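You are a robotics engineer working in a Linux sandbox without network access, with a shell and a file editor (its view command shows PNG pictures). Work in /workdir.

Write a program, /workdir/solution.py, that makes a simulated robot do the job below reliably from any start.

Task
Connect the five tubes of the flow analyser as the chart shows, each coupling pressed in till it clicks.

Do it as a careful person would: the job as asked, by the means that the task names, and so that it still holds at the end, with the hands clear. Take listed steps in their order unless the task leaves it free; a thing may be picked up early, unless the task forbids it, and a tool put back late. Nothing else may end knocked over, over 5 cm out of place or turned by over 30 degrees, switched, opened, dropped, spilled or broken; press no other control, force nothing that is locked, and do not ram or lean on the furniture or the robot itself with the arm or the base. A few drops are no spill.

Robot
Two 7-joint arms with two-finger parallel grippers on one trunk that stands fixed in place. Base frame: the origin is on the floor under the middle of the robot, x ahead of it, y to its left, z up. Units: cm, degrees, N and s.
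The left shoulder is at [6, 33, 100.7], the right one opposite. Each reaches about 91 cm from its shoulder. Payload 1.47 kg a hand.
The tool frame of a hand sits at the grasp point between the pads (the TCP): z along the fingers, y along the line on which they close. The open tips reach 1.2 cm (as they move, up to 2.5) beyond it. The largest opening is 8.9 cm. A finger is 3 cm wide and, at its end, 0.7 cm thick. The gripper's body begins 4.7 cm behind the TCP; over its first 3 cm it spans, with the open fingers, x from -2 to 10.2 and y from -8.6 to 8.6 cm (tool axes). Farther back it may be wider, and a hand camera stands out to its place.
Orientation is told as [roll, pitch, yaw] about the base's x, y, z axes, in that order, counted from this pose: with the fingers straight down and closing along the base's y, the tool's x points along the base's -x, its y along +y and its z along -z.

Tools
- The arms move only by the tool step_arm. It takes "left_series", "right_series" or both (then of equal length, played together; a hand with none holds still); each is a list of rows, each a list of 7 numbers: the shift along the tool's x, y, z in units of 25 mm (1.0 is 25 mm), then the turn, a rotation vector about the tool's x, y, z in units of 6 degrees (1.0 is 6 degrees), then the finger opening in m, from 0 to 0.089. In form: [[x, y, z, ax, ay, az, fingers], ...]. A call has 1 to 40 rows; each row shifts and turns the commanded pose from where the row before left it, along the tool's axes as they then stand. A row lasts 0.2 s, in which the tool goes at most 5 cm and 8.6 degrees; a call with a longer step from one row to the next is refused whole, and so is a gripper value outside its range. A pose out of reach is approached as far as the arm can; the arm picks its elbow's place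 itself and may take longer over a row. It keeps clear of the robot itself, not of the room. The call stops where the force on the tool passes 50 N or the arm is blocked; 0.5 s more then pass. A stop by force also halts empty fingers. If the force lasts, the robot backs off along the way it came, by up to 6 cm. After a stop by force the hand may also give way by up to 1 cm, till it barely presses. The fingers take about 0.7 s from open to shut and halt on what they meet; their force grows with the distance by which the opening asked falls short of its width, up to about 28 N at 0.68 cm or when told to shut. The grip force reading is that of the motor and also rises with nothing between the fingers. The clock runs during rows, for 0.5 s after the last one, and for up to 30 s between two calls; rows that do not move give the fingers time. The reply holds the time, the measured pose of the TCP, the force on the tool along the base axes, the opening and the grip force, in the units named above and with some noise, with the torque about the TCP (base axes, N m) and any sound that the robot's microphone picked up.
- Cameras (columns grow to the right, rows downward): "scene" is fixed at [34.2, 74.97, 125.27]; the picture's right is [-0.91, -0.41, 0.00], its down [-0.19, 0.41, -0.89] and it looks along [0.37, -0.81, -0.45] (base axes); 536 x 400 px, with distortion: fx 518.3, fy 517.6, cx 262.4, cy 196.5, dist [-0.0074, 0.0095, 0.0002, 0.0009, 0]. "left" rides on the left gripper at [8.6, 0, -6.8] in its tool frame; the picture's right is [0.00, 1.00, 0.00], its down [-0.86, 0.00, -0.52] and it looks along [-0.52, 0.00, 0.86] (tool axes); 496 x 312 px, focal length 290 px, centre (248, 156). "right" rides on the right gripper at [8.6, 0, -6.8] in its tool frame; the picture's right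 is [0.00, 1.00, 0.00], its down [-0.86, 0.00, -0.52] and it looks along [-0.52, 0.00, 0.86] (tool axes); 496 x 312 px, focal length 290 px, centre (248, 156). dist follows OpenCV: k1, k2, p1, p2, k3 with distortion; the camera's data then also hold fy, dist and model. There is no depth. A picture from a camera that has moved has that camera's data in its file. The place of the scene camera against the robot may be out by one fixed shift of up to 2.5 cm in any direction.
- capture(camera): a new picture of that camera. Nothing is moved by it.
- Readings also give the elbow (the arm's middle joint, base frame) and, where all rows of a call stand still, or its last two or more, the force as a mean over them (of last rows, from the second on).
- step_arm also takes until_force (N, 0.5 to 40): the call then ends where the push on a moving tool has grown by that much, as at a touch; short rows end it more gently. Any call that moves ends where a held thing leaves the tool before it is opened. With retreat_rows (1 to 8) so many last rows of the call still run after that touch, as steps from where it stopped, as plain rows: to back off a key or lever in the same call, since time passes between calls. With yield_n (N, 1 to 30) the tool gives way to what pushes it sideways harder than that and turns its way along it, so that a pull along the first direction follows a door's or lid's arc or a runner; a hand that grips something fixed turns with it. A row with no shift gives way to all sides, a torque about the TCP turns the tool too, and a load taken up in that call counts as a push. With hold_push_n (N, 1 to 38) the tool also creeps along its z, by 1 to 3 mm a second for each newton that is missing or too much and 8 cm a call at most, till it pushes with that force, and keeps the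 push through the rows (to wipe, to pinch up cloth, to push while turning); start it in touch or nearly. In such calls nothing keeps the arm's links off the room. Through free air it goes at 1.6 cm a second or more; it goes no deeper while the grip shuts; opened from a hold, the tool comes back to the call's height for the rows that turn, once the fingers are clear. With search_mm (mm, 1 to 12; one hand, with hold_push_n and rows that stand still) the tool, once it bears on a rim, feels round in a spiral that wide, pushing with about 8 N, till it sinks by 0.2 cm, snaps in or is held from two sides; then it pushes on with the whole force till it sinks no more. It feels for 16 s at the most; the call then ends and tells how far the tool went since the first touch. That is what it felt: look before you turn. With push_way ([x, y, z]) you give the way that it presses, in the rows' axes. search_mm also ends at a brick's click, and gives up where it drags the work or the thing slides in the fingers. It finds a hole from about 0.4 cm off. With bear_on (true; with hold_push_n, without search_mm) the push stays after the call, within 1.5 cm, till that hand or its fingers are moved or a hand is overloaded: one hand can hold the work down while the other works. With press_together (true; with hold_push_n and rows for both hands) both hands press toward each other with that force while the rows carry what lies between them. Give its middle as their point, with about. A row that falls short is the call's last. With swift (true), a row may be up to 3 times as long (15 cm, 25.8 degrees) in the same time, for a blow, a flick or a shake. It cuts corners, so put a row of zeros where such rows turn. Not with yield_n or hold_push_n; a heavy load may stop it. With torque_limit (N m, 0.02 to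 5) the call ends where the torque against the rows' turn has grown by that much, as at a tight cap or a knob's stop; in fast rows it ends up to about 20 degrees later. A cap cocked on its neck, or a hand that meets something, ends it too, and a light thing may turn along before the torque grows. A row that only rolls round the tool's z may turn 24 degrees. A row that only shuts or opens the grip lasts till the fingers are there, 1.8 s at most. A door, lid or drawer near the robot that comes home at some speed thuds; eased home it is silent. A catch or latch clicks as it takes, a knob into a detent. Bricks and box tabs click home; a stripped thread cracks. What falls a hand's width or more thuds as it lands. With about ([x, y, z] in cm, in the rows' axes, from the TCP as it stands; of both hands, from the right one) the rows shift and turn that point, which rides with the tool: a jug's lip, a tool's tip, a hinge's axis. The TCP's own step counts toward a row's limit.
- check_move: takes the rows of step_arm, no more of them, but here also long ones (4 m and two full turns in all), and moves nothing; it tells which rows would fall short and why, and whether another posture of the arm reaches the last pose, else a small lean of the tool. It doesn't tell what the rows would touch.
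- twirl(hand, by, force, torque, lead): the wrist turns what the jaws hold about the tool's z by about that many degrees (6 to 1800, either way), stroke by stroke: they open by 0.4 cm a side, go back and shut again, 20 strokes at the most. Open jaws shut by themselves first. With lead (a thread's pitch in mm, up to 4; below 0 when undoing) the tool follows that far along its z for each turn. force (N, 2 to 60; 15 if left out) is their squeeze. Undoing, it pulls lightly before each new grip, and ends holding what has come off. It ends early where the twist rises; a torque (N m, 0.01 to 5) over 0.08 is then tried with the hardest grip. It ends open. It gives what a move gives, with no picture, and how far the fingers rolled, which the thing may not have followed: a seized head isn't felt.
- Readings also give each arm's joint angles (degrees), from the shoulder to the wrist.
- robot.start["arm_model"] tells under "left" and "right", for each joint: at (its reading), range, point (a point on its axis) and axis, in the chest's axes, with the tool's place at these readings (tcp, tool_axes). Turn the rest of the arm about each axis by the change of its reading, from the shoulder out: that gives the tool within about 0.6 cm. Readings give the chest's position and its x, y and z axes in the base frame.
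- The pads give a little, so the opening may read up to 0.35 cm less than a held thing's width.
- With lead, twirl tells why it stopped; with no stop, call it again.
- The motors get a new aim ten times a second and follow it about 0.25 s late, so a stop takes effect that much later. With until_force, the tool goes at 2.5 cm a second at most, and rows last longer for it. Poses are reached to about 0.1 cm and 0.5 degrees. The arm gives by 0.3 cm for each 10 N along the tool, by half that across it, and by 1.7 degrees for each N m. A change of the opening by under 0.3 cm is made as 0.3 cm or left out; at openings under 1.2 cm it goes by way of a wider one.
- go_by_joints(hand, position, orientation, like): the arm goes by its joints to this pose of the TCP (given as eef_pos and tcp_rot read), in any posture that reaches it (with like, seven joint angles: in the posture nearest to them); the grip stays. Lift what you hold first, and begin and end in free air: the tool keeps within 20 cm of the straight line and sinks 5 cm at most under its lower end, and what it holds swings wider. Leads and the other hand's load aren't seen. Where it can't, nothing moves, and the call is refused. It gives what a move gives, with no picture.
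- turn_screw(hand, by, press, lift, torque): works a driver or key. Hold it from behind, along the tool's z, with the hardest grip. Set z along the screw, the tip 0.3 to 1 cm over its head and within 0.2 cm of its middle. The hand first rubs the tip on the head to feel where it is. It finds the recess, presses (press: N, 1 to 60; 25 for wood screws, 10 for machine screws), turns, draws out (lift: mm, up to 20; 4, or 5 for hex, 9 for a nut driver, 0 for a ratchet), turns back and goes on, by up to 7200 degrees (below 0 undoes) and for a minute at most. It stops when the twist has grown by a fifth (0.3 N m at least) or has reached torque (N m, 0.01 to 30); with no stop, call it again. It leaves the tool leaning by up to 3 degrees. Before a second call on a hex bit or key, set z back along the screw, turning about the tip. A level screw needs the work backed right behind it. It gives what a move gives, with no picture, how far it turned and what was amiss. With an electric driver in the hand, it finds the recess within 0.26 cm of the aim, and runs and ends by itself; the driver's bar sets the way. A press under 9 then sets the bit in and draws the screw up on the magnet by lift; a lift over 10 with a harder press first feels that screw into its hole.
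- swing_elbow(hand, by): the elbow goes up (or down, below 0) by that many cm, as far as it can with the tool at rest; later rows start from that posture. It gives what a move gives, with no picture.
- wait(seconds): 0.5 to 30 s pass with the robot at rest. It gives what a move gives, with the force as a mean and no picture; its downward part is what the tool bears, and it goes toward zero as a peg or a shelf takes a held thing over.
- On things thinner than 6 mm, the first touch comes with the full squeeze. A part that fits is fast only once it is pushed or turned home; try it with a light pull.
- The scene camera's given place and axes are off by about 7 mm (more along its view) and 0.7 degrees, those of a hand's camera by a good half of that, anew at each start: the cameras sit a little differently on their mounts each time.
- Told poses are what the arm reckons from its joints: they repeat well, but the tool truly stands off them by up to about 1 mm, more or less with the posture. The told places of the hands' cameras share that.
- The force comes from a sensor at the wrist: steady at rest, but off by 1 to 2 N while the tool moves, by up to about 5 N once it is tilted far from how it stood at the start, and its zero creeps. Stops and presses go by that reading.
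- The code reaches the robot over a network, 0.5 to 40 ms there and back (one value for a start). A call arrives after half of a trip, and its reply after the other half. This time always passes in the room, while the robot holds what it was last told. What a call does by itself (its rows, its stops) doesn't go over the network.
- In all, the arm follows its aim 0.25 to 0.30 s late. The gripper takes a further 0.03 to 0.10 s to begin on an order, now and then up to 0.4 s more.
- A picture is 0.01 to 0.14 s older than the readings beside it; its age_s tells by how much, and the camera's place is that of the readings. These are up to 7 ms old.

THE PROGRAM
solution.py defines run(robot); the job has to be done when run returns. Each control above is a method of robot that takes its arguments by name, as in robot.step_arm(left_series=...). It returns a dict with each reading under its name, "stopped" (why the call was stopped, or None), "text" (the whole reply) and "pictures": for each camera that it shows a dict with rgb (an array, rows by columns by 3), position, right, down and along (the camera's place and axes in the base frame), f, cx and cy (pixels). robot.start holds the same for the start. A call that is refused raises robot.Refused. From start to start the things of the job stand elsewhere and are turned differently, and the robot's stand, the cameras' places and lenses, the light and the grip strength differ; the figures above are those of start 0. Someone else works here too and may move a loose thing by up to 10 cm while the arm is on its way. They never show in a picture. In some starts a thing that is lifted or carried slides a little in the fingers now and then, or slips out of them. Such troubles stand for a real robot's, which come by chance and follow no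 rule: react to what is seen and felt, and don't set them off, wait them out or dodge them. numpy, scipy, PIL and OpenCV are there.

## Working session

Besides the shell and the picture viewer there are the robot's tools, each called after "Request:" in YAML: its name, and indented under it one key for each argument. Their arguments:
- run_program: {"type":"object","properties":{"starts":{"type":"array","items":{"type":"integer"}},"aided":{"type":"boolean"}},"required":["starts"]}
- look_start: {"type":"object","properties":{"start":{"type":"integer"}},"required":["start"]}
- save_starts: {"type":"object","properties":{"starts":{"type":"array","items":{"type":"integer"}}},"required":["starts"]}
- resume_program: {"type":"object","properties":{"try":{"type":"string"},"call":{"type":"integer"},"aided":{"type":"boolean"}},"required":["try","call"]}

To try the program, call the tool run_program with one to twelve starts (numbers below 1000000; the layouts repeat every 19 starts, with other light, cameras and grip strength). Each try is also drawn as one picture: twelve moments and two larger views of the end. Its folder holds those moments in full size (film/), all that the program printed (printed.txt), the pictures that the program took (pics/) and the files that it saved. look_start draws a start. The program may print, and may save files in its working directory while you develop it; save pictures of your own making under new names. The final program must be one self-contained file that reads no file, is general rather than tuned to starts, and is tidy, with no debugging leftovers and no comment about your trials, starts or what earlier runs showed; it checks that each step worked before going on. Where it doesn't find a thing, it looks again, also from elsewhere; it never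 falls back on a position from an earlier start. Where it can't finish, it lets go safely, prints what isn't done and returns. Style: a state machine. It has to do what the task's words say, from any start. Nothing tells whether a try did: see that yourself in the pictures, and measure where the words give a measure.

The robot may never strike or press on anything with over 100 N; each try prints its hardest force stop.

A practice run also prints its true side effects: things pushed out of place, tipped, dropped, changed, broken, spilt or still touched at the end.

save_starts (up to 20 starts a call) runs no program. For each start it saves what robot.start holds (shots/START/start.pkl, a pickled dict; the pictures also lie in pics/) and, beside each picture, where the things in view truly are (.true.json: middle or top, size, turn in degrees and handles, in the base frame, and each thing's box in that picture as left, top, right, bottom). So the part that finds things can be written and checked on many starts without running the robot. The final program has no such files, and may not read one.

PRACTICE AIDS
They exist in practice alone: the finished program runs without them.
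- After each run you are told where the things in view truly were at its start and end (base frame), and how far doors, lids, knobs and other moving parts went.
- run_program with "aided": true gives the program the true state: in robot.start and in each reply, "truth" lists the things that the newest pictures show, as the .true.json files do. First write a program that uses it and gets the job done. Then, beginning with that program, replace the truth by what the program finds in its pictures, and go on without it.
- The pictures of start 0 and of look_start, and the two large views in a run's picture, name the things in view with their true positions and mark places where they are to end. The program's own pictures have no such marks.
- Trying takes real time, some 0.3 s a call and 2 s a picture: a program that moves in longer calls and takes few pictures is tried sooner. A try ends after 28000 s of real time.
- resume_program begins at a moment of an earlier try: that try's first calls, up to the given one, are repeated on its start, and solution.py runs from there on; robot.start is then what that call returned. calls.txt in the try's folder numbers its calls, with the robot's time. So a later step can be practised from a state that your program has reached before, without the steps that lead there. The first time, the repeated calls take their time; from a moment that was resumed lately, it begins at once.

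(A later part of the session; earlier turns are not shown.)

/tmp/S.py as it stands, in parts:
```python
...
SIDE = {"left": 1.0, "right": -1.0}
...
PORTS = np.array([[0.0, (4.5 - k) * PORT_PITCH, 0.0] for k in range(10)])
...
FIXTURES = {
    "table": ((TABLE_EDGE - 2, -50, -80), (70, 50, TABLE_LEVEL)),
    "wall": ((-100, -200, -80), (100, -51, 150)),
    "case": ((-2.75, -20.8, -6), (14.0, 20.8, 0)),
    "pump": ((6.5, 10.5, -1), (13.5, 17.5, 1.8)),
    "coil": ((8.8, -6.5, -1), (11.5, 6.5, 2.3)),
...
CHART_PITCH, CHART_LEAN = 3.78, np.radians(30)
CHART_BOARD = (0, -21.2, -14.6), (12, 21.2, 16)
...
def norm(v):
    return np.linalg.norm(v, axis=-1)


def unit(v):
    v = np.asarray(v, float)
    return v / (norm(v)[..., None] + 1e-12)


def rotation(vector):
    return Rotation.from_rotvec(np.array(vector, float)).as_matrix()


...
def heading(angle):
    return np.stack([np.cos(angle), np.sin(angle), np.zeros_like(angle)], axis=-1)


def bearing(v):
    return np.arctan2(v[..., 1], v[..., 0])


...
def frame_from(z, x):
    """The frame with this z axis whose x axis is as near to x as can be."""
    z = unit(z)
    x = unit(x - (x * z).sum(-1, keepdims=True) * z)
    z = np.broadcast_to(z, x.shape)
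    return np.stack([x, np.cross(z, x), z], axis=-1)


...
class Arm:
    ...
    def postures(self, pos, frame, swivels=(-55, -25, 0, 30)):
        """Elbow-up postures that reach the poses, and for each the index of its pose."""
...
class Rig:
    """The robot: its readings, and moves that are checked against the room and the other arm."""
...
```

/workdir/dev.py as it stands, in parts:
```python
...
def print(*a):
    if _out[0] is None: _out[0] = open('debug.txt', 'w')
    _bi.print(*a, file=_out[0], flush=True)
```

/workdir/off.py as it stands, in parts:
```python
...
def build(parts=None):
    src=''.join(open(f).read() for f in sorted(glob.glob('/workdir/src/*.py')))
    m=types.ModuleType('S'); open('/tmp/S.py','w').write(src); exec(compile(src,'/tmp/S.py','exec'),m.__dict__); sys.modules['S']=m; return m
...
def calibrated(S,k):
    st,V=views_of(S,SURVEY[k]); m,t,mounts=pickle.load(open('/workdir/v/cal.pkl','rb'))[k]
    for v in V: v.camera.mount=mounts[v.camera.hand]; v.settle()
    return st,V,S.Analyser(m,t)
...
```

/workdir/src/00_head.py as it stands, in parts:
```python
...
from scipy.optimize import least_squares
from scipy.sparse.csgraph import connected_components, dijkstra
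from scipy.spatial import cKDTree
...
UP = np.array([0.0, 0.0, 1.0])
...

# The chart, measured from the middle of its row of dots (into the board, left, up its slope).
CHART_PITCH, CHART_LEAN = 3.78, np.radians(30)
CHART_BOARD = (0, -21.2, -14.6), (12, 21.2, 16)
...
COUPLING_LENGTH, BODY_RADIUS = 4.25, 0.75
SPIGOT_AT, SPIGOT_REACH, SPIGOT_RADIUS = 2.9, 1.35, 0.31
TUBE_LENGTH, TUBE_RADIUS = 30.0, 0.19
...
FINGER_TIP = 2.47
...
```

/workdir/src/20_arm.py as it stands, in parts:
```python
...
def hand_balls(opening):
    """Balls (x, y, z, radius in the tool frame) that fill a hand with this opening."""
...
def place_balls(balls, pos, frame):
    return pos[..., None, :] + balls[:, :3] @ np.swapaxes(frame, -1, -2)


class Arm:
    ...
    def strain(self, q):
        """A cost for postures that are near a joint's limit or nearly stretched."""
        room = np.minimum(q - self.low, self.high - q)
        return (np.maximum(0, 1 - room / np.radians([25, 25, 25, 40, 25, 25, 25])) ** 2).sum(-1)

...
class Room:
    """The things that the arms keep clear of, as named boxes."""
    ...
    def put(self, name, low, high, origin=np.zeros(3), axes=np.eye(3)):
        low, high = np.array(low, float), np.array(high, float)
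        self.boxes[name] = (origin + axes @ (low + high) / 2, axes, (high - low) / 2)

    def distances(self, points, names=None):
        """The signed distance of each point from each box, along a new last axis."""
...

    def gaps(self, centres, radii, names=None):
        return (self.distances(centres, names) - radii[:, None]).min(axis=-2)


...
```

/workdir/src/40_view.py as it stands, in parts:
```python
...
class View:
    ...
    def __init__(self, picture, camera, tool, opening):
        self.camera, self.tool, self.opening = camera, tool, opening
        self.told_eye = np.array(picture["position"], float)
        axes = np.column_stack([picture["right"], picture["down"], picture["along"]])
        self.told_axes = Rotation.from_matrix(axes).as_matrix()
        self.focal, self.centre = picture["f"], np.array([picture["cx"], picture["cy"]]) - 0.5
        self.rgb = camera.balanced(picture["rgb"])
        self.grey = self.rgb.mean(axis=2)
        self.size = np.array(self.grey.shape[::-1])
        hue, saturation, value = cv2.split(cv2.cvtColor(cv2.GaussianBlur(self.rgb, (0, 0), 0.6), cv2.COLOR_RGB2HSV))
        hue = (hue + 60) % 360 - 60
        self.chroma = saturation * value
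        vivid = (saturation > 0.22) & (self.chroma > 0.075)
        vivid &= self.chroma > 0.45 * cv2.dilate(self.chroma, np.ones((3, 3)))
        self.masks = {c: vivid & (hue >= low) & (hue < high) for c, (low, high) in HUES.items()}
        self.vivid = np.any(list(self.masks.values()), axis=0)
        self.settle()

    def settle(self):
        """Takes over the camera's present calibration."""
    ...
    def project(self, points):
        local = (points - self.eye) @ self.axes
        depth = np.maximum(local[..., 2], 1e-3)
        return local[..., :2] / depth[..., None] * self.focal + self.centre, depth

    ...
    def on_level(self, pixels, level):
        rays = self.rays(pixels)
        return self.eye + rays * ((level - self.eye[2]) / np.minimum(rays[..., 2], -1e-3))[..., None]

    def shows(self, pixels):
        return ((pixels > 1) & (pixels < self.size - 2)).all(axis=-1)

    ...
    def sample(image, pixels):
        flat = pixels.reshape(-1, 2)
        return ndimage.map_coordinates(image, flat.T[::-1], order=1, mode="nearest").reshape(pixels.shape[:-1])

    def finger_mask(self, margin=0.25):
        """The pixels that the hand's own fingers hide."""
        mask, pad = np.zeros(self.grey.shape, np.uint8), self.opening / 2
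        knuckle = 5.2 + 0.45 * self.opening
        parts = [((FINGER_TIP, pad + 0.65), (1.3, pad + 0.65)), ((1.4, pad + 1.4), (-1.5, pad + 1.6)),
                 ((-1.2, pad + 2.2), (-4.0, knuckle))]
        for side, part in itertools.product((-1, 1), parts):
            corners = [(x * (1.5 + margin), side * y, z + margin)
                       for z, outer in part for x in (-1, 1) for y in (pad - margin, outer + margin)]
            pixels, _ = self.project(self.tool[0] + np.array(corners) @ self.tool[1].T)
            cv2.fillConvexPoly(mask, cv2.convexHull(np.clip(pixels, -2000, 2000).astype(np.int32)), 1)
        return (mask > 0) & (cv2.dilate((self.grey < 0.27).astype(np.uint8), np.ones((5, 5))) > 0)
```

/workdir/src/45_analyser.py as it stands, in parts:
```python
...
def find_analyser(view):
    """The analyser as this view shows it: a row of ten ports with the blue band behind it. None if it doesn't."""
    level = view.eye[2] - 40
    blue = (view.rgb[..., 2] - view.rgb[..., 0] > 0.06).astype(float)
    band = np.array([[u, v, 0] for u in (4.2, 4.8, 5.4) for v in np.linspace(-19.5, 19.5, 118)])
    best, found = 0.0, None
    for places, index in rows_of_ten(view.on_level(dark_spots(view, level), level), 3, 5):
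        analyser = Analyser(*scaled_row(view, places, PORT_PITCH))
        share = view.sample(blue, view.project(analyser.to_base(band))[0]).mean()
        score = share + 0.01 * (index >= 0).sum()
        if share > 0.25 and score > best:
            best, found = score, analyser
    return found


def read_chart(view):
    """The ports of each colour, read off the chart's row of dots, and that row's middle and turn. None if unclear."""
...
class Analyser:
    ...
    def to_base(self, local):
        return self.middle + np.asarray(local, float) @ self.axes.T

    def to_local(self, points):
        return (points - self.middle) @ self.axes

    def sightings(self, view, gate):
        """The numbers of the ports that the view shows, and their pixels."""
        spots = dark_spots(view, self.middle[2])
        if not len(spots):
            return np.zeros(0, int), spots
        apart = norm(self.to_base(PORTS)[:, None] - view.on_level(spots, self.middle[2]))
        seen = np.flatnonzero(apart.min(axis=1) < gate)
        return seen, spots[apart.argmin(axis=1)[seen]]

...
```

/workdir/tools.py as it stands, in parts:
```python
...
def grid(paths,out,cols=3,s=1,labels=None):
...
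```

View /workdir/v/a.png

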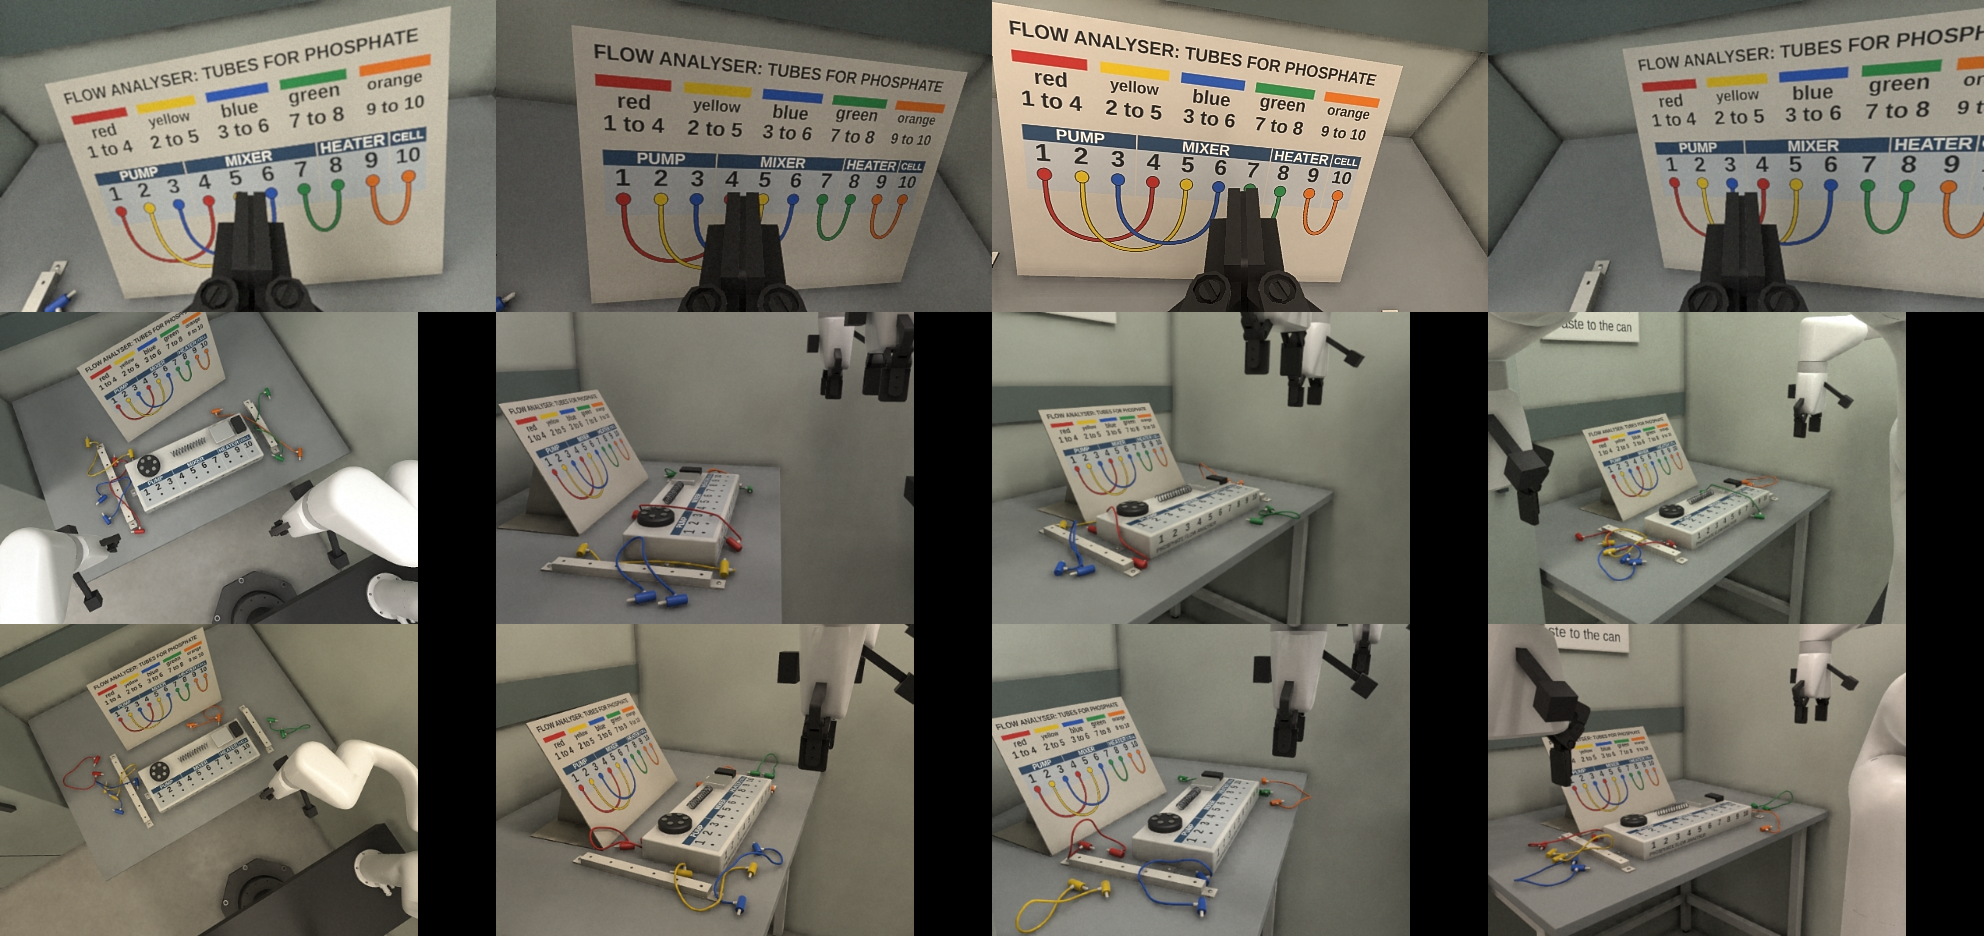

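```bash
cd /workdir; python3 - <<'E'
s=open('src/45_analyser.py').read()
s=s.replace('''        share = view.sample(blue, view.project(analyser.to_base(band))[0]).mean()
        score = share + 0.01 * (index >= 0).sum()
        if share > 0.25 and score > best:
''','''        pixels, _ = view.project(analyser.to_base(band))
        share = view.sample(blue, pixels).mean()
        score = share + 0.01 * (index >= 0).sum()
        if view.shows(pixels).all() and share > 0.25 and score > best:
''')
s=s.replace('''    def sightings(self''','''    def furnish(self, room):
        for name, (low, high) in FIXTURES.items():
            room.put(name, low, high, self.middle, self.axes)

    def sightings(self''')
s+='''
def put_chart(room, middle, turn):
    room.put("chart", *CHART_BOARD, middle, rotation([0, 0, turn]) @ rotation([0, CHART_LEAN, 0]))

'''
open('src/45_analyser.py','w').write(s)
s=open('src/20_arm.py').read()
s=s.replace('''    def gaps(self, centres, radii, names=None):''','''    def hides(self, name, eye, points):
        """Whether this box stands between the eye and each point."""
        centre, axes, half = self.boxes[name]
        start, way = (eye - centre) @ axes, (points - eye) @ axes + 1e-9
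        near, far = (-half - start) / way, (half - start) / way
        enters, leaves = np.minimum(near, far).max(axis=-1), np.maximum(near, far).min(axis=-1)
        return (enters < leaves) & (enters < 1) & (leaves > 0)

    def gaps(self, centres, radii, names=None):''')
open('src/20_arm.py','w').write(s)
s=open('src/40_view.py').read()
s=s.replace('''        self.settle()

    def settle''','''        self.cache = {}
        self.settle()

    def settle''')
s=s.replace('''    def finger_mask(self, margin=0.25):''','''    def ridges(self, colour):
        """Maps of the depth inside this colour's mask, of nearness to its middle line, and of where it could hide."""
        if colour not in self.cache:
            mask = self.masks[colour].astype(np.uint8)
            inside = cv2.distanceTransform(mask, cv2.DIST_L2, 5)
            smooth = cv2.GaussianBlur(inside, (0, 0), 1.1)
            middle = smooth / np.maximum(cv2.dilate(smooth, np.ones((5, 5))), 0.3)
            covered = cv2.dilate((self.vivid & (mask == 0)).astype(np.uint8), np.ones((3, 3))) | self.finger_mask()
            self.cache[colour] = cv2.dilate(inside, np.ones((3, 3))), middle, covered.astype(np.float32)
        return self.cache[colour]

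    def finger_mask(self, margin=0.25):''')
open('src/40_view.py','w').write(s)
E
cat > src/50_tubes.py <<'E'

# ---------------------------------------------------------------- tubes

def votes(view, colour, points, room):
    """For each point: up to 1 if the view shows the colour's middle line there, -1 if it shows none, 0 if it can't."""
    _, middle, covered = view.ridges(colour)
    pixels, _ = view.project(points)
    shown = view.shows(pixels)
    vote = np.zeros(shown.shape)
    vote[shown] = 2 * view.sample(middle, pixels[shown]) - 1
    against = vote < 0
    excused = view.sample(covered, pixels[against]) > 0.3
    for name in ("case", "left rail", "right rail", "pump", "heater and cell"):
        excused |= room.hides(name, view.eye, points[against])
    vote[against] *= np.where(excused, 0.05, 1)
    return vote


def triangulate(views, colour, room, low, high):
    """Points between two levels at which the views agree on this colour, how thick it is there, and how sure."""
    found = [np.zeros((0, 5))]
    for view in views:
        pixels = np.argwhere(view.masks[colour] & (view.ridges(colour)[1] > 0.88))[:, ::-1]
        _, depth = view.project(view.on_level(pixels, low))
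        _, keep = np.unique(np.round(pixels * depth[:, None] / view.focal / 0.25), axis=0, return_index=True)
        pixels = pixels[keep]
        if not len(pixels):
            continue
        levels = np.arange(low, min(high, view.eye[2] - 5), 0.14)
        points = view.on_level(pixels[:, None], levels)
        score = -0.02 * (levels - low) - 3.0 * (room.distances(points, ["case", "left rail", "right rail"]).min(-1) < -0.1)
        for other in views:
            if norm(other.eye - view.eye) > 3:
                score += votes(other, colour, points, room)
        best = score.argmax(axis=1)
        points, score = points[np.arange(len(best)), best], score.max(axis=1)
        points, score = points[score > 0.5], score[score > 0.5]
        radii = []
        for other in views:
            at, depth = other.project(points)
            radius = (other.sample(other.ridges(colour)[0], at) - 0.5) * depth / other.focal
            radii.append(np.where(other.shows(at) & (radius > 0), radius, 0))
        found.append(np.column_stack([points, np.sort(radii, axis=0)[-2], score]))
    found = np.vstack(found)
    found = found[room.distances(found[:, :3], ["chart"])[:, 0] > 0.9]
    return found[:, :3], found[:, 3], found[:, 4]

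E
cat >> off.py <<'E'
BGR=dict(zip(("red","orange","yellow","green","blue"),[(0,0,255),(0,140,255),(0,230,230),(0,220,0),(255,120,0)]))
def room_of(S,V,A):
    R=S.Room(); A.furnish(R)
    c=S.read_chart(V[3]) or S.read_chart(V[8]) or (None,A.to_base([30,0,7.5]),0)
    S.put_chart(R,c[1],c[2]); return R
class Plan:
    """top view with a side view below"""
    def __init__(s,A,S,v0=-50,v1=48,ppc=10,u0=-17,u1=30,h=14):
        s.A,s.v1,s.ppc,s.u1,s.u0,s.h=A,v1,ppc,u1,u0,h; s.im=np.full((int((u1-u0+h)*ppc),int((v1-v0)*ppc),3),30,np.uint8)
        for n,(lo,hi) in S.FIXTURES.items():
            cv2.rectangle(s.im,s.top(lo),s.top(hi),(90,90,90),1)
            if n not in('table','wall'): cv2.rectangle(s.im,s.side(lo),s.side(hi),(70,70,70),1)
    def top(s,l): return int((s.v1-l[1])*s.ppc),int((s.u1-l[0])*s.ppc)
    def side(s,l): return int((s.v1-l[1])*s.ppc),int((s.u1-s.u0+s.h-6-l[2])*s.ppc)
    def dots(s,P,col,r=1,th=-1):
        for l in s.A.to_local(np.reshape(P,(-1,3))):
            cv2.circle(s.im,s.top(l),r,col,th); cv2.circle(s.im,s.side(l),r,col,th)
    def line(s,P,col,th=1):
        L=s.A.to_local(np.reshape(P,(-1,3)))
        for f in (s.top,s.side): cv2.polylines(s.im,[np.array([f(l) for l in L],np.int32)],False,col,th)
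E
cat > t_tr.py <<'E'
from off import *
import time
S=build(); ims=[]
ks=[int(a) for a in sys.argv[1:]]
for k in ks:
    st,V,A=calibrated(S,k); R=room_of(S,V,A); t=time.time(); P=Plan(A,S)
    W=[V[i] for i in (0,1,4,5,6,9,10,11)]
    for c in S.COLOURS:
        p,r,sc=S.triangulate(W,c,R,A.middle[2]-4.9,A.middle[2]+9)
        P.dots(p[sc<1.3],tuple(x//2 for x in BGR[c]),1); P.dots(p[sc>=1.3],BGR[c],1); P.dots(p[(r>0.5)&(sc>1.3)],(255,255,255),1)
    for x in {tuple(x['centre']) for v in V for x in v.truth if 'coupling' in x['name']}: P.dots(x,(200,200,200),12,1)
    print(k,round(time.time()-t,1)); ims.append(P.im)
grid(ims,'v/a.png',2,labels=ks)
E
python3 t_tr.py 0 4 8 14 15 17
```

```text
0 1.0
4 0.7
8 0.8
14 0.8
15 1.0
17 1.0
```

View /workdir/v/a.png

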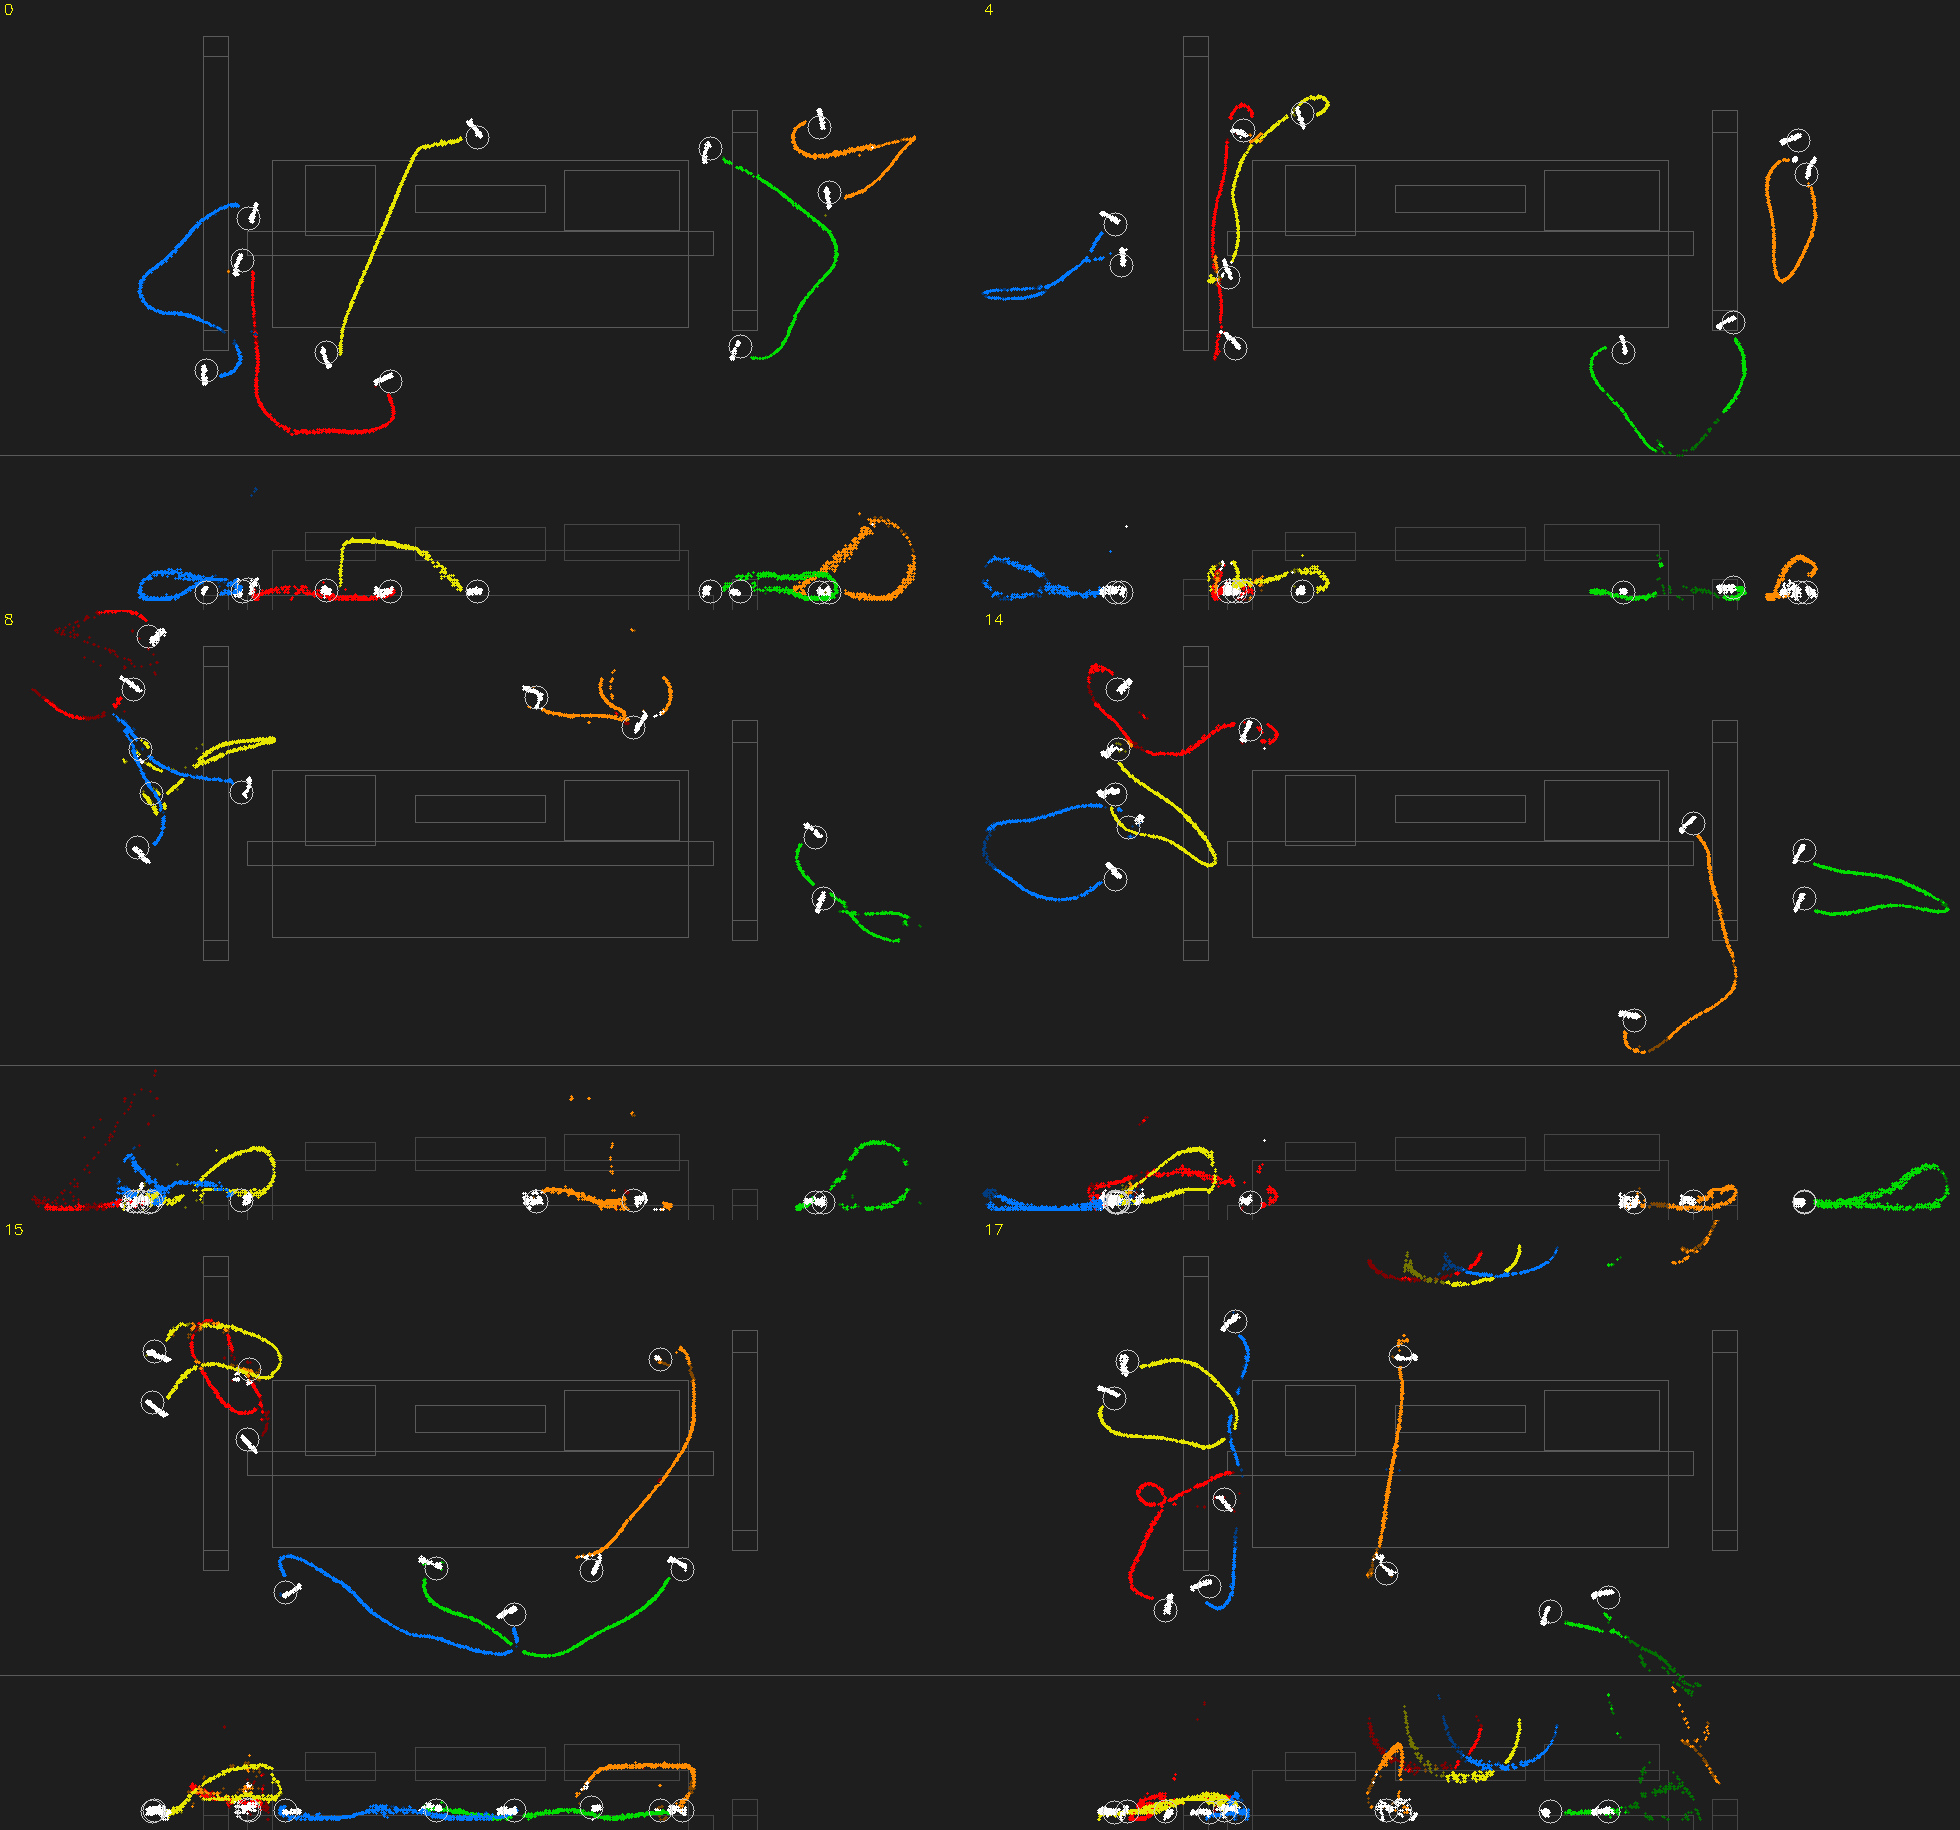

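```bash
cd /workdir; cat > t_reach.py <<'E'
from off import *
S=build(); np.set_printoptions(suppress=True,linewidth=200)
def pin(th): return np.array([-0.5-2.2*np.sin(th),0,2.5+2.2*np.cos(th)])
class R: pass
for k,h,ports in ((7,'left',(9,8,7,6)),(6,'left',(9,8)),(0,'right',(0,1))):
    st,V,A=calibrated(S,k); r=R(); r.start=st; g=S.Rig(r); A.furnish(g.room); arm=g.arms[h]
    for p in ports:
        print(k,h,'port',p+1)
        for th in (35,40,45,50,55,60):
            t=np.radians(th); az=np.radians(np.arange(0,70,10.))*-S.SIDE[h]; s=S.heading(az)
            F=S.frame_from(-S.UP*np.cos(t)+s*np.sin(t),s); P=A.to_base(S.PORTS[p]+[0,0,-1.2])-F@pin(t)
            q,i=arm.postures(P,F)
            print('  th',th,[ (int(np.degrees(q[i==j][:,3].max())) if (i==j).any() else 0) for j in range(len(az))])
E
python3 t_reach.py
```

```text
7 left port 10
  th 35 [0, 0, 0, 0, 0, 19, 0]
  th 40 [0, 0, 0, 34, 42, 44, 41]
  th 45 [0, 0, 34, 47, 51, 53, 50]
  th 50 [0, 0, 44, 54, 57, 58, 56]
  th 55 [0, 27, 50, 58, 61, 61, 60]
  th 60 [0, 37, 54, 60, 62, 63, 62]
7 left port 9
  th 35 [0, 19, 45, 52, 55, 56, 54]
  th 40 [0, 42, 54, 60, 63, 64, 61]
  th 45 [0, 50, 60, 66, 68, 69, 67]
  th 50 [36, 55, 64, 70, 72, 73, 71]
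  th 55 [42, 59, 67, 73, 75, 75, 74]
  th 60 [46, 62, 70, 74, 76, 75, 75]
7 left port 8
  th 35 [46, 58, 65, 68, 71, 71, 68]
  th 40 [53, 64, 70, 74, 76, 76, 74]
  th 45 [58, 68, 75, 79, 80, 80, 79]
  th 50 [62, 71, 78, 82, 83, 83, 82]
  th 55 [64, 75, 81, 84, 85, 85, 84]
  th 60 [66, 77, 83, 85, 86, 86, 85]
7 left port 7
  th 35 [65, 73, 78, 80, 82, 81, 79]
  th 40 [69, 77, 82, 85, 86, 86, 84]
  th 45 [73, 80, 86, 89, 90, 90, 88]
  th 50 [76, 84, 89, 92, 93, 92, 91]
  th 55 [78, 86, 91, 93, 94, 94, 93]
  th 60 [80, 88, 92, 94, 94, 95, 93]
6 left port 10
  th 35 [0, 0, 0, 0, 24, 24, 0]
  th 40 [0, 0, 26, 41, 46, 45, 40]
  th 45 [0, 0, 44, 51, 54, 54, 50]
  th 50 [0, 36, 51, 57, 59, 59, 56]
  th 55 [0, 44, 55, 60, 62, 62, 60]
  th 60 [0, 49, 58, 62, 63, 63, 62]
6 left port 9
  th 35 [0, 37, 49, 54, 56, 55, 51]
  th 40 [23, 49, 57, 61, 63, 63, 60]
  th 45 [40, 55, 63, 67, 69, 68, 65]
  th 50 [47, 60, 67, 71, 72, 72, 70]
  th 55 [52, 64, 70, 74, 74, 74, 72]
  th 60 [55, 66, 73, 75, 75, 75, 74]
0 right port 1
  th 35 [56, 64, 69, 71, 73, 71, 68]
  th 40 [61, 70, 74, 76, 78, 76, 74]
  th 45 [66, 73, 79, 81, 82, 80, 79]
  th 50 [69, 76, 82, 84, 85, 84, 82]
  th 55 [72, 79, 84, 86, 86, 86, 84]
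  th 60 [74, 81, 85, 87, 87, 87, 85]
0 right port 2
  th 35 [70, 76, 80, 81, 82, 80, 78]
  th 40 [74, 81, 84, 86, 87, 85, 83]
  th 45 [78, 84, 88, 90, 90, 89, 87]
  th 50 [81, 87, 91, 92, 93, 92, 90]
  th 55 [84, 89, 93, 94, 94, 94, 92]
  th 60 [85, 91, 94, 95, 95, 94, 93]
```

```bash
cd /workdir; python3 - <<'E'
s=open('src/20_arm.py').read()
s=s.replace("np.radians([25, 25, 25, 40, 25, 25, 25])","np.radians([25, 25, 25, 75, 25, 25, 25])")
open('src/20_arm.py','w').write(s)
s=open('src/50_tubes.py').read()
s+='''
def groups(points, link):
    """A label for each point, the same for points that steps no longer than link join."""
    return connected_components(sparse.csr_matrix(norm(points[:, None] - points) < link), directed=False)[1]


class Tube:
    """One tube as some views show it: points along it, points of its couplings, and how they hang together."""

    def __init__(self, views, colour, room, low, high):
        self.colour = colour
        points, radii, score = triangulate(views, colour, room, low, high)
        sure = score > min(1.2, 0.7 * (len(views) - 1) - 0.1)
        points, thick = points[sure], radii[sure] > 0.5
        self.bodies = [body for body in self.clusters(self.thinned(points[thick]), 0.8) if len(body) >= 4][:2]
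        self.body_points = np.vstack([np.zeros((0, 3)), *self.bodies])
        points = self.thinned(points)
        if self.bodies and len(points):
            points = points[cKDTree(self.body_points).query(points)[0] > 0.95]
        self.points = np.vstack([np.zeros((0, 3)), *(part for part in self.clusters(points, 0.8) if len(part) >= 4)])
        self.apart = norm(self.points[:, None] - self.points)
        self.along = self.apart
        if len(self.points):
            bridges = minimum_spanning_tree(self.apart).toarray()
            self.along = dijkstra(np.maximum(bridges * (bridges < 6), self.apart * (self.apart < 0.75)), directed=False)

    @staticmethod
    def thinned(points):
        """The points that aren't strays, each drawn to the middle of its neighbours, about 0.3 cm apart."""
        near = norm(points[:, None] - points) < 0.5
        count = near.sum(axis=1)
        points = ((near @ points) / np.maximum(count, 1)[:, None])[count >= 3]
        return points[np.unique(np.round(points / 0.3), axis=0, return_index=True)[1]]

    @staticmethod
    def clusters(points, link):
        if not len(points):
            return []
        labels = groups(points, link)
        return sorted((points[labels == k] for k in set(labels)), key=len, reverse=True)

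    def root(self, body):
        """The index of the point at which the tube leaves this coupling."""
        near = self.apart < 1.3
        lopsided = norm(near @ self.points / near.sum(axis=1)[:, None] - self.points)
        return np.argmin(np.abs(norm(self.points - body.mean(axis=0)) - SPIGOT_REACH) - 3 * lopsided)

    def tangent(self, index):
        """The tube's direction at this point, and how far it strays from a straight line there."""
        near = self.points[self.apart[index] < 1.4]
        if len(near) < 6:
            return UP, np.inf
        _, spread, axes = np.linalg.svd(near - near.mean(axis=0), full_matrices=False)
        return axes[0], norm(spread[1:]) / np.sqrt(len(near))

    def covers(self, other):
        """The places at which this tube lies on the other one."""
        mine = np.vstack([self.points, self.body_points])
        theirs = np.vstack([other.points, other.body_points])
        offset = mine[:, None] - theirs
        close = norm(offset[..., :2]) < 0.6
        crossing = np.flatnonzero(close.any(axis=1))
        if not len(crossing):
            return []
        labels = groups(mine[crossing], 1.2)
        places = [crossing[labels == k] for k in set(labels)]
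        return [mine[at].mean(axis=0) for at in places if np.median(offset[at][close[at]][:, 2]) > 0]


class Pinch:
    """A way to take a tube between the finger tips."""

    OPENING, HOVER = 1.7, 6.0

    def __init__(self, tube, index, pos, frame, flat, cost, arms_length, toward_end):
        self.tube, self.index, self.pos, self.frame, self.flat, self.cost = tube, index, pos, frame, flat, cost
        self.from_end = arms_length
        self.near_side = np.sign(toward_end @ frame[:, 0])
        self.hand = self.posture = None

    @property
    def hover(self):
        return self.pos - self.HOVER * self.frame[:, 2], self.frame


def pinch_frames(tangent):
    """Tool frames whose fingers close across this tangent, and a cost for each."""
    level = unit(tangent * [1, 1, 0])
    slope = np.arctan2(tangent[2], norm(tangent[:2]))
    frames, costs = [], []
    for side, yaw, pitch, roll in itertools.product((1, -1), (0, -0.45, 0.45), (0, -0.25, 0.25, -0.55, 0.55),
                                                    (0, -0.16, 0.16, -0.45, 0.45)):
        frames.append((side, yaw, pitch, roll))
        costs.append(2.5 * abs(yaw) + 1.5 * abs(roll) + 0.8 * abs(pitch) + 1.5 * (pitch + side * slope) ** 2)
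    side, yaw, pitch, roll = np.array(frames).T
    upright = frame_from(-UP, heading(bearing(level) + yaw) * side[:, None])
    return upright @ rotation(np.outer(roll, [1, 0, 0])) @ rotation(np.outer(pitch, [0, 1, 0])), np.array(costs)


def pinches(tube, ends, clutter, room):
    """The pinches on this tube that the hand has room for, the best first: near a free end, and with nothing else in them.

    ends are the tube's free couplings; clutter holds the points and radii of all other loose things.
    """
    roots = [tube.root(body) for body in ends]
    from_end = tube.along[roots].min(axis=0) + 0.3 if roots else np.full(len(tube.points), 12.0)
    balls = hand_balls(Pinch.OPENING)
    found, taken = [], []
    for index in np.argsort(np.abs(from_end - 6.5)):
        tangent, stray = tube.tangent(index)
        if from_end[index] < 3.5 or stray > 0.3 or abs(tangent[2]) > 0.85 or (tube.apart[index, taken] < 0.9).any():
            continue
        taken.append(index)
        point = tube.points[index].copy()
        above_ground = room.distances(point, GROUNDS).min()
        flat = above_ground < 0.45 and room.distances(point - 0.5 * UP, GROUNDS).min() < 0
        if flat:
            point[2] += TUBE_RADIUS - above_ground
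        frames, cost = pinch_frames(tangent)
        depths = np.array([0.9, 0.7, 0.55, 0.4, 0.28, 0.17])
        lowest = -np.sign(np.round(frames[:, 2, 0], 2))[:, None] * frames[:, :, 0] * (above_ground < 1)
        pos = point - 1.1 * lowest[:, None] + (depths[:, None] - FINGER_TIP) * frames[:, None, :, 2]
        gaps = room.gaps(place_balls(balls, pos, frames[:, None]), balls[:, 3])
        fits = (gaps > [-0.12 if name == "table" or flat and name in GROUNDS else 0.3 for name in room.boxes]).all(axis=2)
        deepest = fits.argmax(axis=1)
        pos, gaps = pos[np.arange(len(pos)), deepest], gaps[np.arange(len(pos)), deepest]

        own = np.vstack([np.insert(tube.points[tube.along[index] > 2.6], 3, TUBE_RADIUS, axis=1),
                         np.insert(tube.body_points, 3, BODY_RADIUS, axis=1), clutter])
        own = own[norm(own[:, :3] - point) < 9]
        local = np.einsum("fpi,fij->fpj", own[:, :3] - pos[:, None], frames)
        outer = Pinch.OPENING / 2 + np.interp(local[..., 2], [-2, 1.3, 1.4], [2.4, 1.3, 0.65])
        outside = np.max([np.abs(local[..., 0]) - 1.5, np.abs(local[..., 1]) - outer, local[..., 2] - FINGER_TIP], axis=0)
        crowding = (outside - own[:, 3]).min(axis=1, initial=1.0)

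        cost += 8 * np.maximum(0, 0.5 - crowding) + 4 * stray + 1.2 * (0.9 - depths[deepest])
        cost += 2 * np.maximum(0, 1 - np.delete(gaps, list(room.boxes).index("table"), axis=1).min(axis=1))
        cost += np.interp(from_end[index], [3.5, 5, 8, 10, 12, 30], [2, 0, 0, 1, 4, 5])
        behind = tube.points[np.argmin(np.where(tube.apart[index] < 1.5, from_end, np.inf))] - tube.points[index]
        found += [Pinch(tube, index, pos[k], frames[k], depths[deepest[k]] < 0.5, cost[k], min(from_end[index], 15), behind)
                  for k in np.flatnonzero(fits.any(axis=1) & (crowding > -0.5))]
    return sorted(found, key=lambda pinch: pinch.cost)

'''
open('src/50_tubes.py','w').write(s)
s=open('src/00_head.py').read()
s=s.replace("import connected_components, dijkstra","import connected_components, dijkstra, minimum_spanning_tree")
s=s.replace('''
# The chart, measured''','''GROUNDS = ["table", "case", "left rail", "right rail"]

# The chart, measured''')
open('src/00_head.py','w').write(s)
E
cat > t_pinch.py <<'E'
from off import *
import time
S=build(); ims=[]
class R0: pass
ks=[int(a) for a in sys.argv[1:]] or range(19)
for k in ks:
    st,V,A=calibrated(S,k); r=R0(); r.start=st; g=S.Rig(r); g.room=R=room_of(S,V,A); t=time.time(); P=Plan(A,S,ppc=7,h=1)
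    W=[V[i] for i in (0,1,4,5,6,9,10,11)]
    T={c:S.Tube(W,c,R,A.middle[2]-4.9,A.middle[2]+9) for c in S.COLOURS}; o=[]
    for c,tb in T.items():
        P.dots(tb.points,BGR[c],1); P.dots(tb.body_points,BGR[c],4)
    for c,tb in T.items():
        if len(tb.points)<10: o.append(c+' none'); continue
        cl=np.vstack([np.insert(x.points,3,0.19,axis=1) for x in T.values() if x is not tb]+[np.insert(x.body_points,3,0.75,axis=1) for x in T.values() if x is not tb])
        ps=S.pinches(tb,tb.bodies,cl,R); best=None
        for h in S.HANDS:
            for lo in range(0,min(len(ps),600),150):
                pp=ps[lo:lo+150]
                q,i=g.arms[h].postures(np.array([p.pos for p in pp]),np.array([p.frame for p in pp]))
                if not len(q): continue
                cen,rad=g.balls(h,q,1.7); gap=R.gaps(cen[:,:18],rad[:18]).min(1)
                tot=np.array([pp[j].cost for j in i])+4*g.arms[h].strain(q)+100*(gap<1.5)
                j=tot.argmin()
                if best is None or tot[j]<best[0]: best=(tot[j],h,pp[i[j]])
        under=[x[0] for x in S.COLOURS if x!=c and T[x].covers(tb)]
        if best is None: o.append(c+' unreachable %d'%len(ps)); continue
        p=best[2]; o.append('%s%d %s c%.1f e%.0f t%d %s%s'%(c[0],len(tb.bodies),best[1][0],best[0],p.from_end,np.degrees(np.arccos(-p.frame[2,2])),'F' if p.flat else '','<'+''.join(under) if under else ''))
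        for sy in (-1,1): P.line([p.pos+p.frame@[x,sy*y,2.47] for x,y in ((-1.5,.85),(1.5,.85),(1.5,1.5),(-1.5,1.5),(-1.5,.85))],(255,255,255))
    print(k,' | '.join(o),round(time.time()-t,1)); ims.append(P.im)
grid(ims,'v/a.png',3,0.95,labels=ks)
E
python3 t_pinch.py
```

```text
0 r2 r c0.9 e8 t0 F | o2 r c2.3 e6 t29  | y2 l c1.8 e7 t0  | g2 r c0.1 e6 t0  | b2 l c1.6 e9 t0 F 6.4
1 r2 l c3.3 e7 t16 F | o2 r c2.2 e4 t0 <y | y2 l c2.7 e10 t32 <o | g1 r c6.2 e4 t25 F | b2 l c0.7 e6 t16 <r 4.8
2 r2 l c1.3 e8 t0  | o2 r c0.7 e6 t14  | yellow unreachable 0 | g2 r c2.3 e7 t14 F | b2 l c2.0 e9 t0  5.1
3 r2 l c2.2 e9 t0  | o2 r c1.7 e6 t14  | y2 l c4.4 e7 t25  | g2 r c2.6 e9 t31 F | b2 l c2.0 e5 t9  4.5
4 r2 l c2.3 e6 t9 F<o | o2 r c1.1 e8 t0 F | y2 l c5.8 e5 t25 F<o | g2 r c0.2 e5 t0  | b2 l c0.7 e8 t14  4.9
5 r2 l c3.1 e6 t29 F | o2 r c0.9 e8 t0 F | y2 l c4.7 e8 t31 F | g2 r c0.6 e7 t0  | b2 l c0.3 e5 t0  6.0
6 r2 l c0.4 e6 t0 <b | o2 r c0.4 e7 t0  | y2 l c1.4 e5 t9 F | green unreachable 0 | b2 l c1.1 e8 t9  5.2
7 r2 l c1.9 e5 t31  | o2 r c3.0 e7 t0 F<r | yellow unreachable 12 | g2 r c1.1 e6 t14  | b2 l c1.0 e7 t0 F 5.5
8 r2 l c2.2 e7 t31 F | o2 r c6.2 e8 t31 F | y0 l c4.9 e12 t9 <b | g2 r c0.7 e7 t14  | b2 l c0.9 e8 t9  4.6
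9 r2 l c1.4 e9 t9  | o2 r c0.7 e5 t0 <ry | y2 l c0.8 e6 t9  | g2 r c4.9 e6 t29 F | b2 l c0.5 e5 t0  5.6
10 r1 l c1.0 e6 t0 F | o2 r c1.6 e9 t0  | y2 l c4.7 e5 t29 F | g2 r c0.1 e7 t0  | b2 r c0.9 e6 t0 F 5.5
11 r2 l c1.4 e6 t29  | o2 r c1.9 e10 t0  | y2 l c1.9 e9 t0 F<b | g2 r c0.2 e5 t0  | b2 r c0.6 e8 t9  4.9
12 r2 l c2.4 e6 t25  | o2 r c0.4 e6 t0  | y2 l c1.0 e8 t9  | g2 r c3.4 e9 t0 F | b2 l c0.7 e5 t0  5.1
13 r2 l c3.1 e5 t9  | o2 r c1.6 e6 t31 F | y2 l c0.9 e6 t0 F | g2 r c1.6 e6 t29  | b2 l c0.4 e8 t0  5.3
14 r2 l c1.3 e7 t29  | o2 r c0.9 e7 t0 F | y2 l c0.8 e9 t14  | g2 r c0.5 e5 t0  | b2 l c0.9 e6 t0 F 5.7
15 r2 l c7.2 e10 t29 <oy | o1 r c3.0 e6 t0 F<ry | y2 l c2.4 e9 t25 <ro | g2 l c0.1 e5 t0  | b2 l c0.8 e7 t0 F 5.7
16 r1 l c2.6 e5 t0 F | o2 r c0.2 e6 t0  | y2 l c0.6 e8 t0  | g2 r c0.1 e6 t0  | b2 l c4.1 e5 t32 F 5.6
17 r2 l c0.9 e5 t0 F | o2 l c0.5 e8 t0  | y2 l c0.2 e7 t0 <b | green unreachable 0 | b2 l c2.2 e6 t0 <y 4.9
18 r2 l c0.4 e8 t0  | o1 r c3.0 e8 t31 F | y2 l c3.0 e7 t0 F<r | g2 r c0.8 e6 t14  | b2 l c3.0 e5 t14 F 4.8
```

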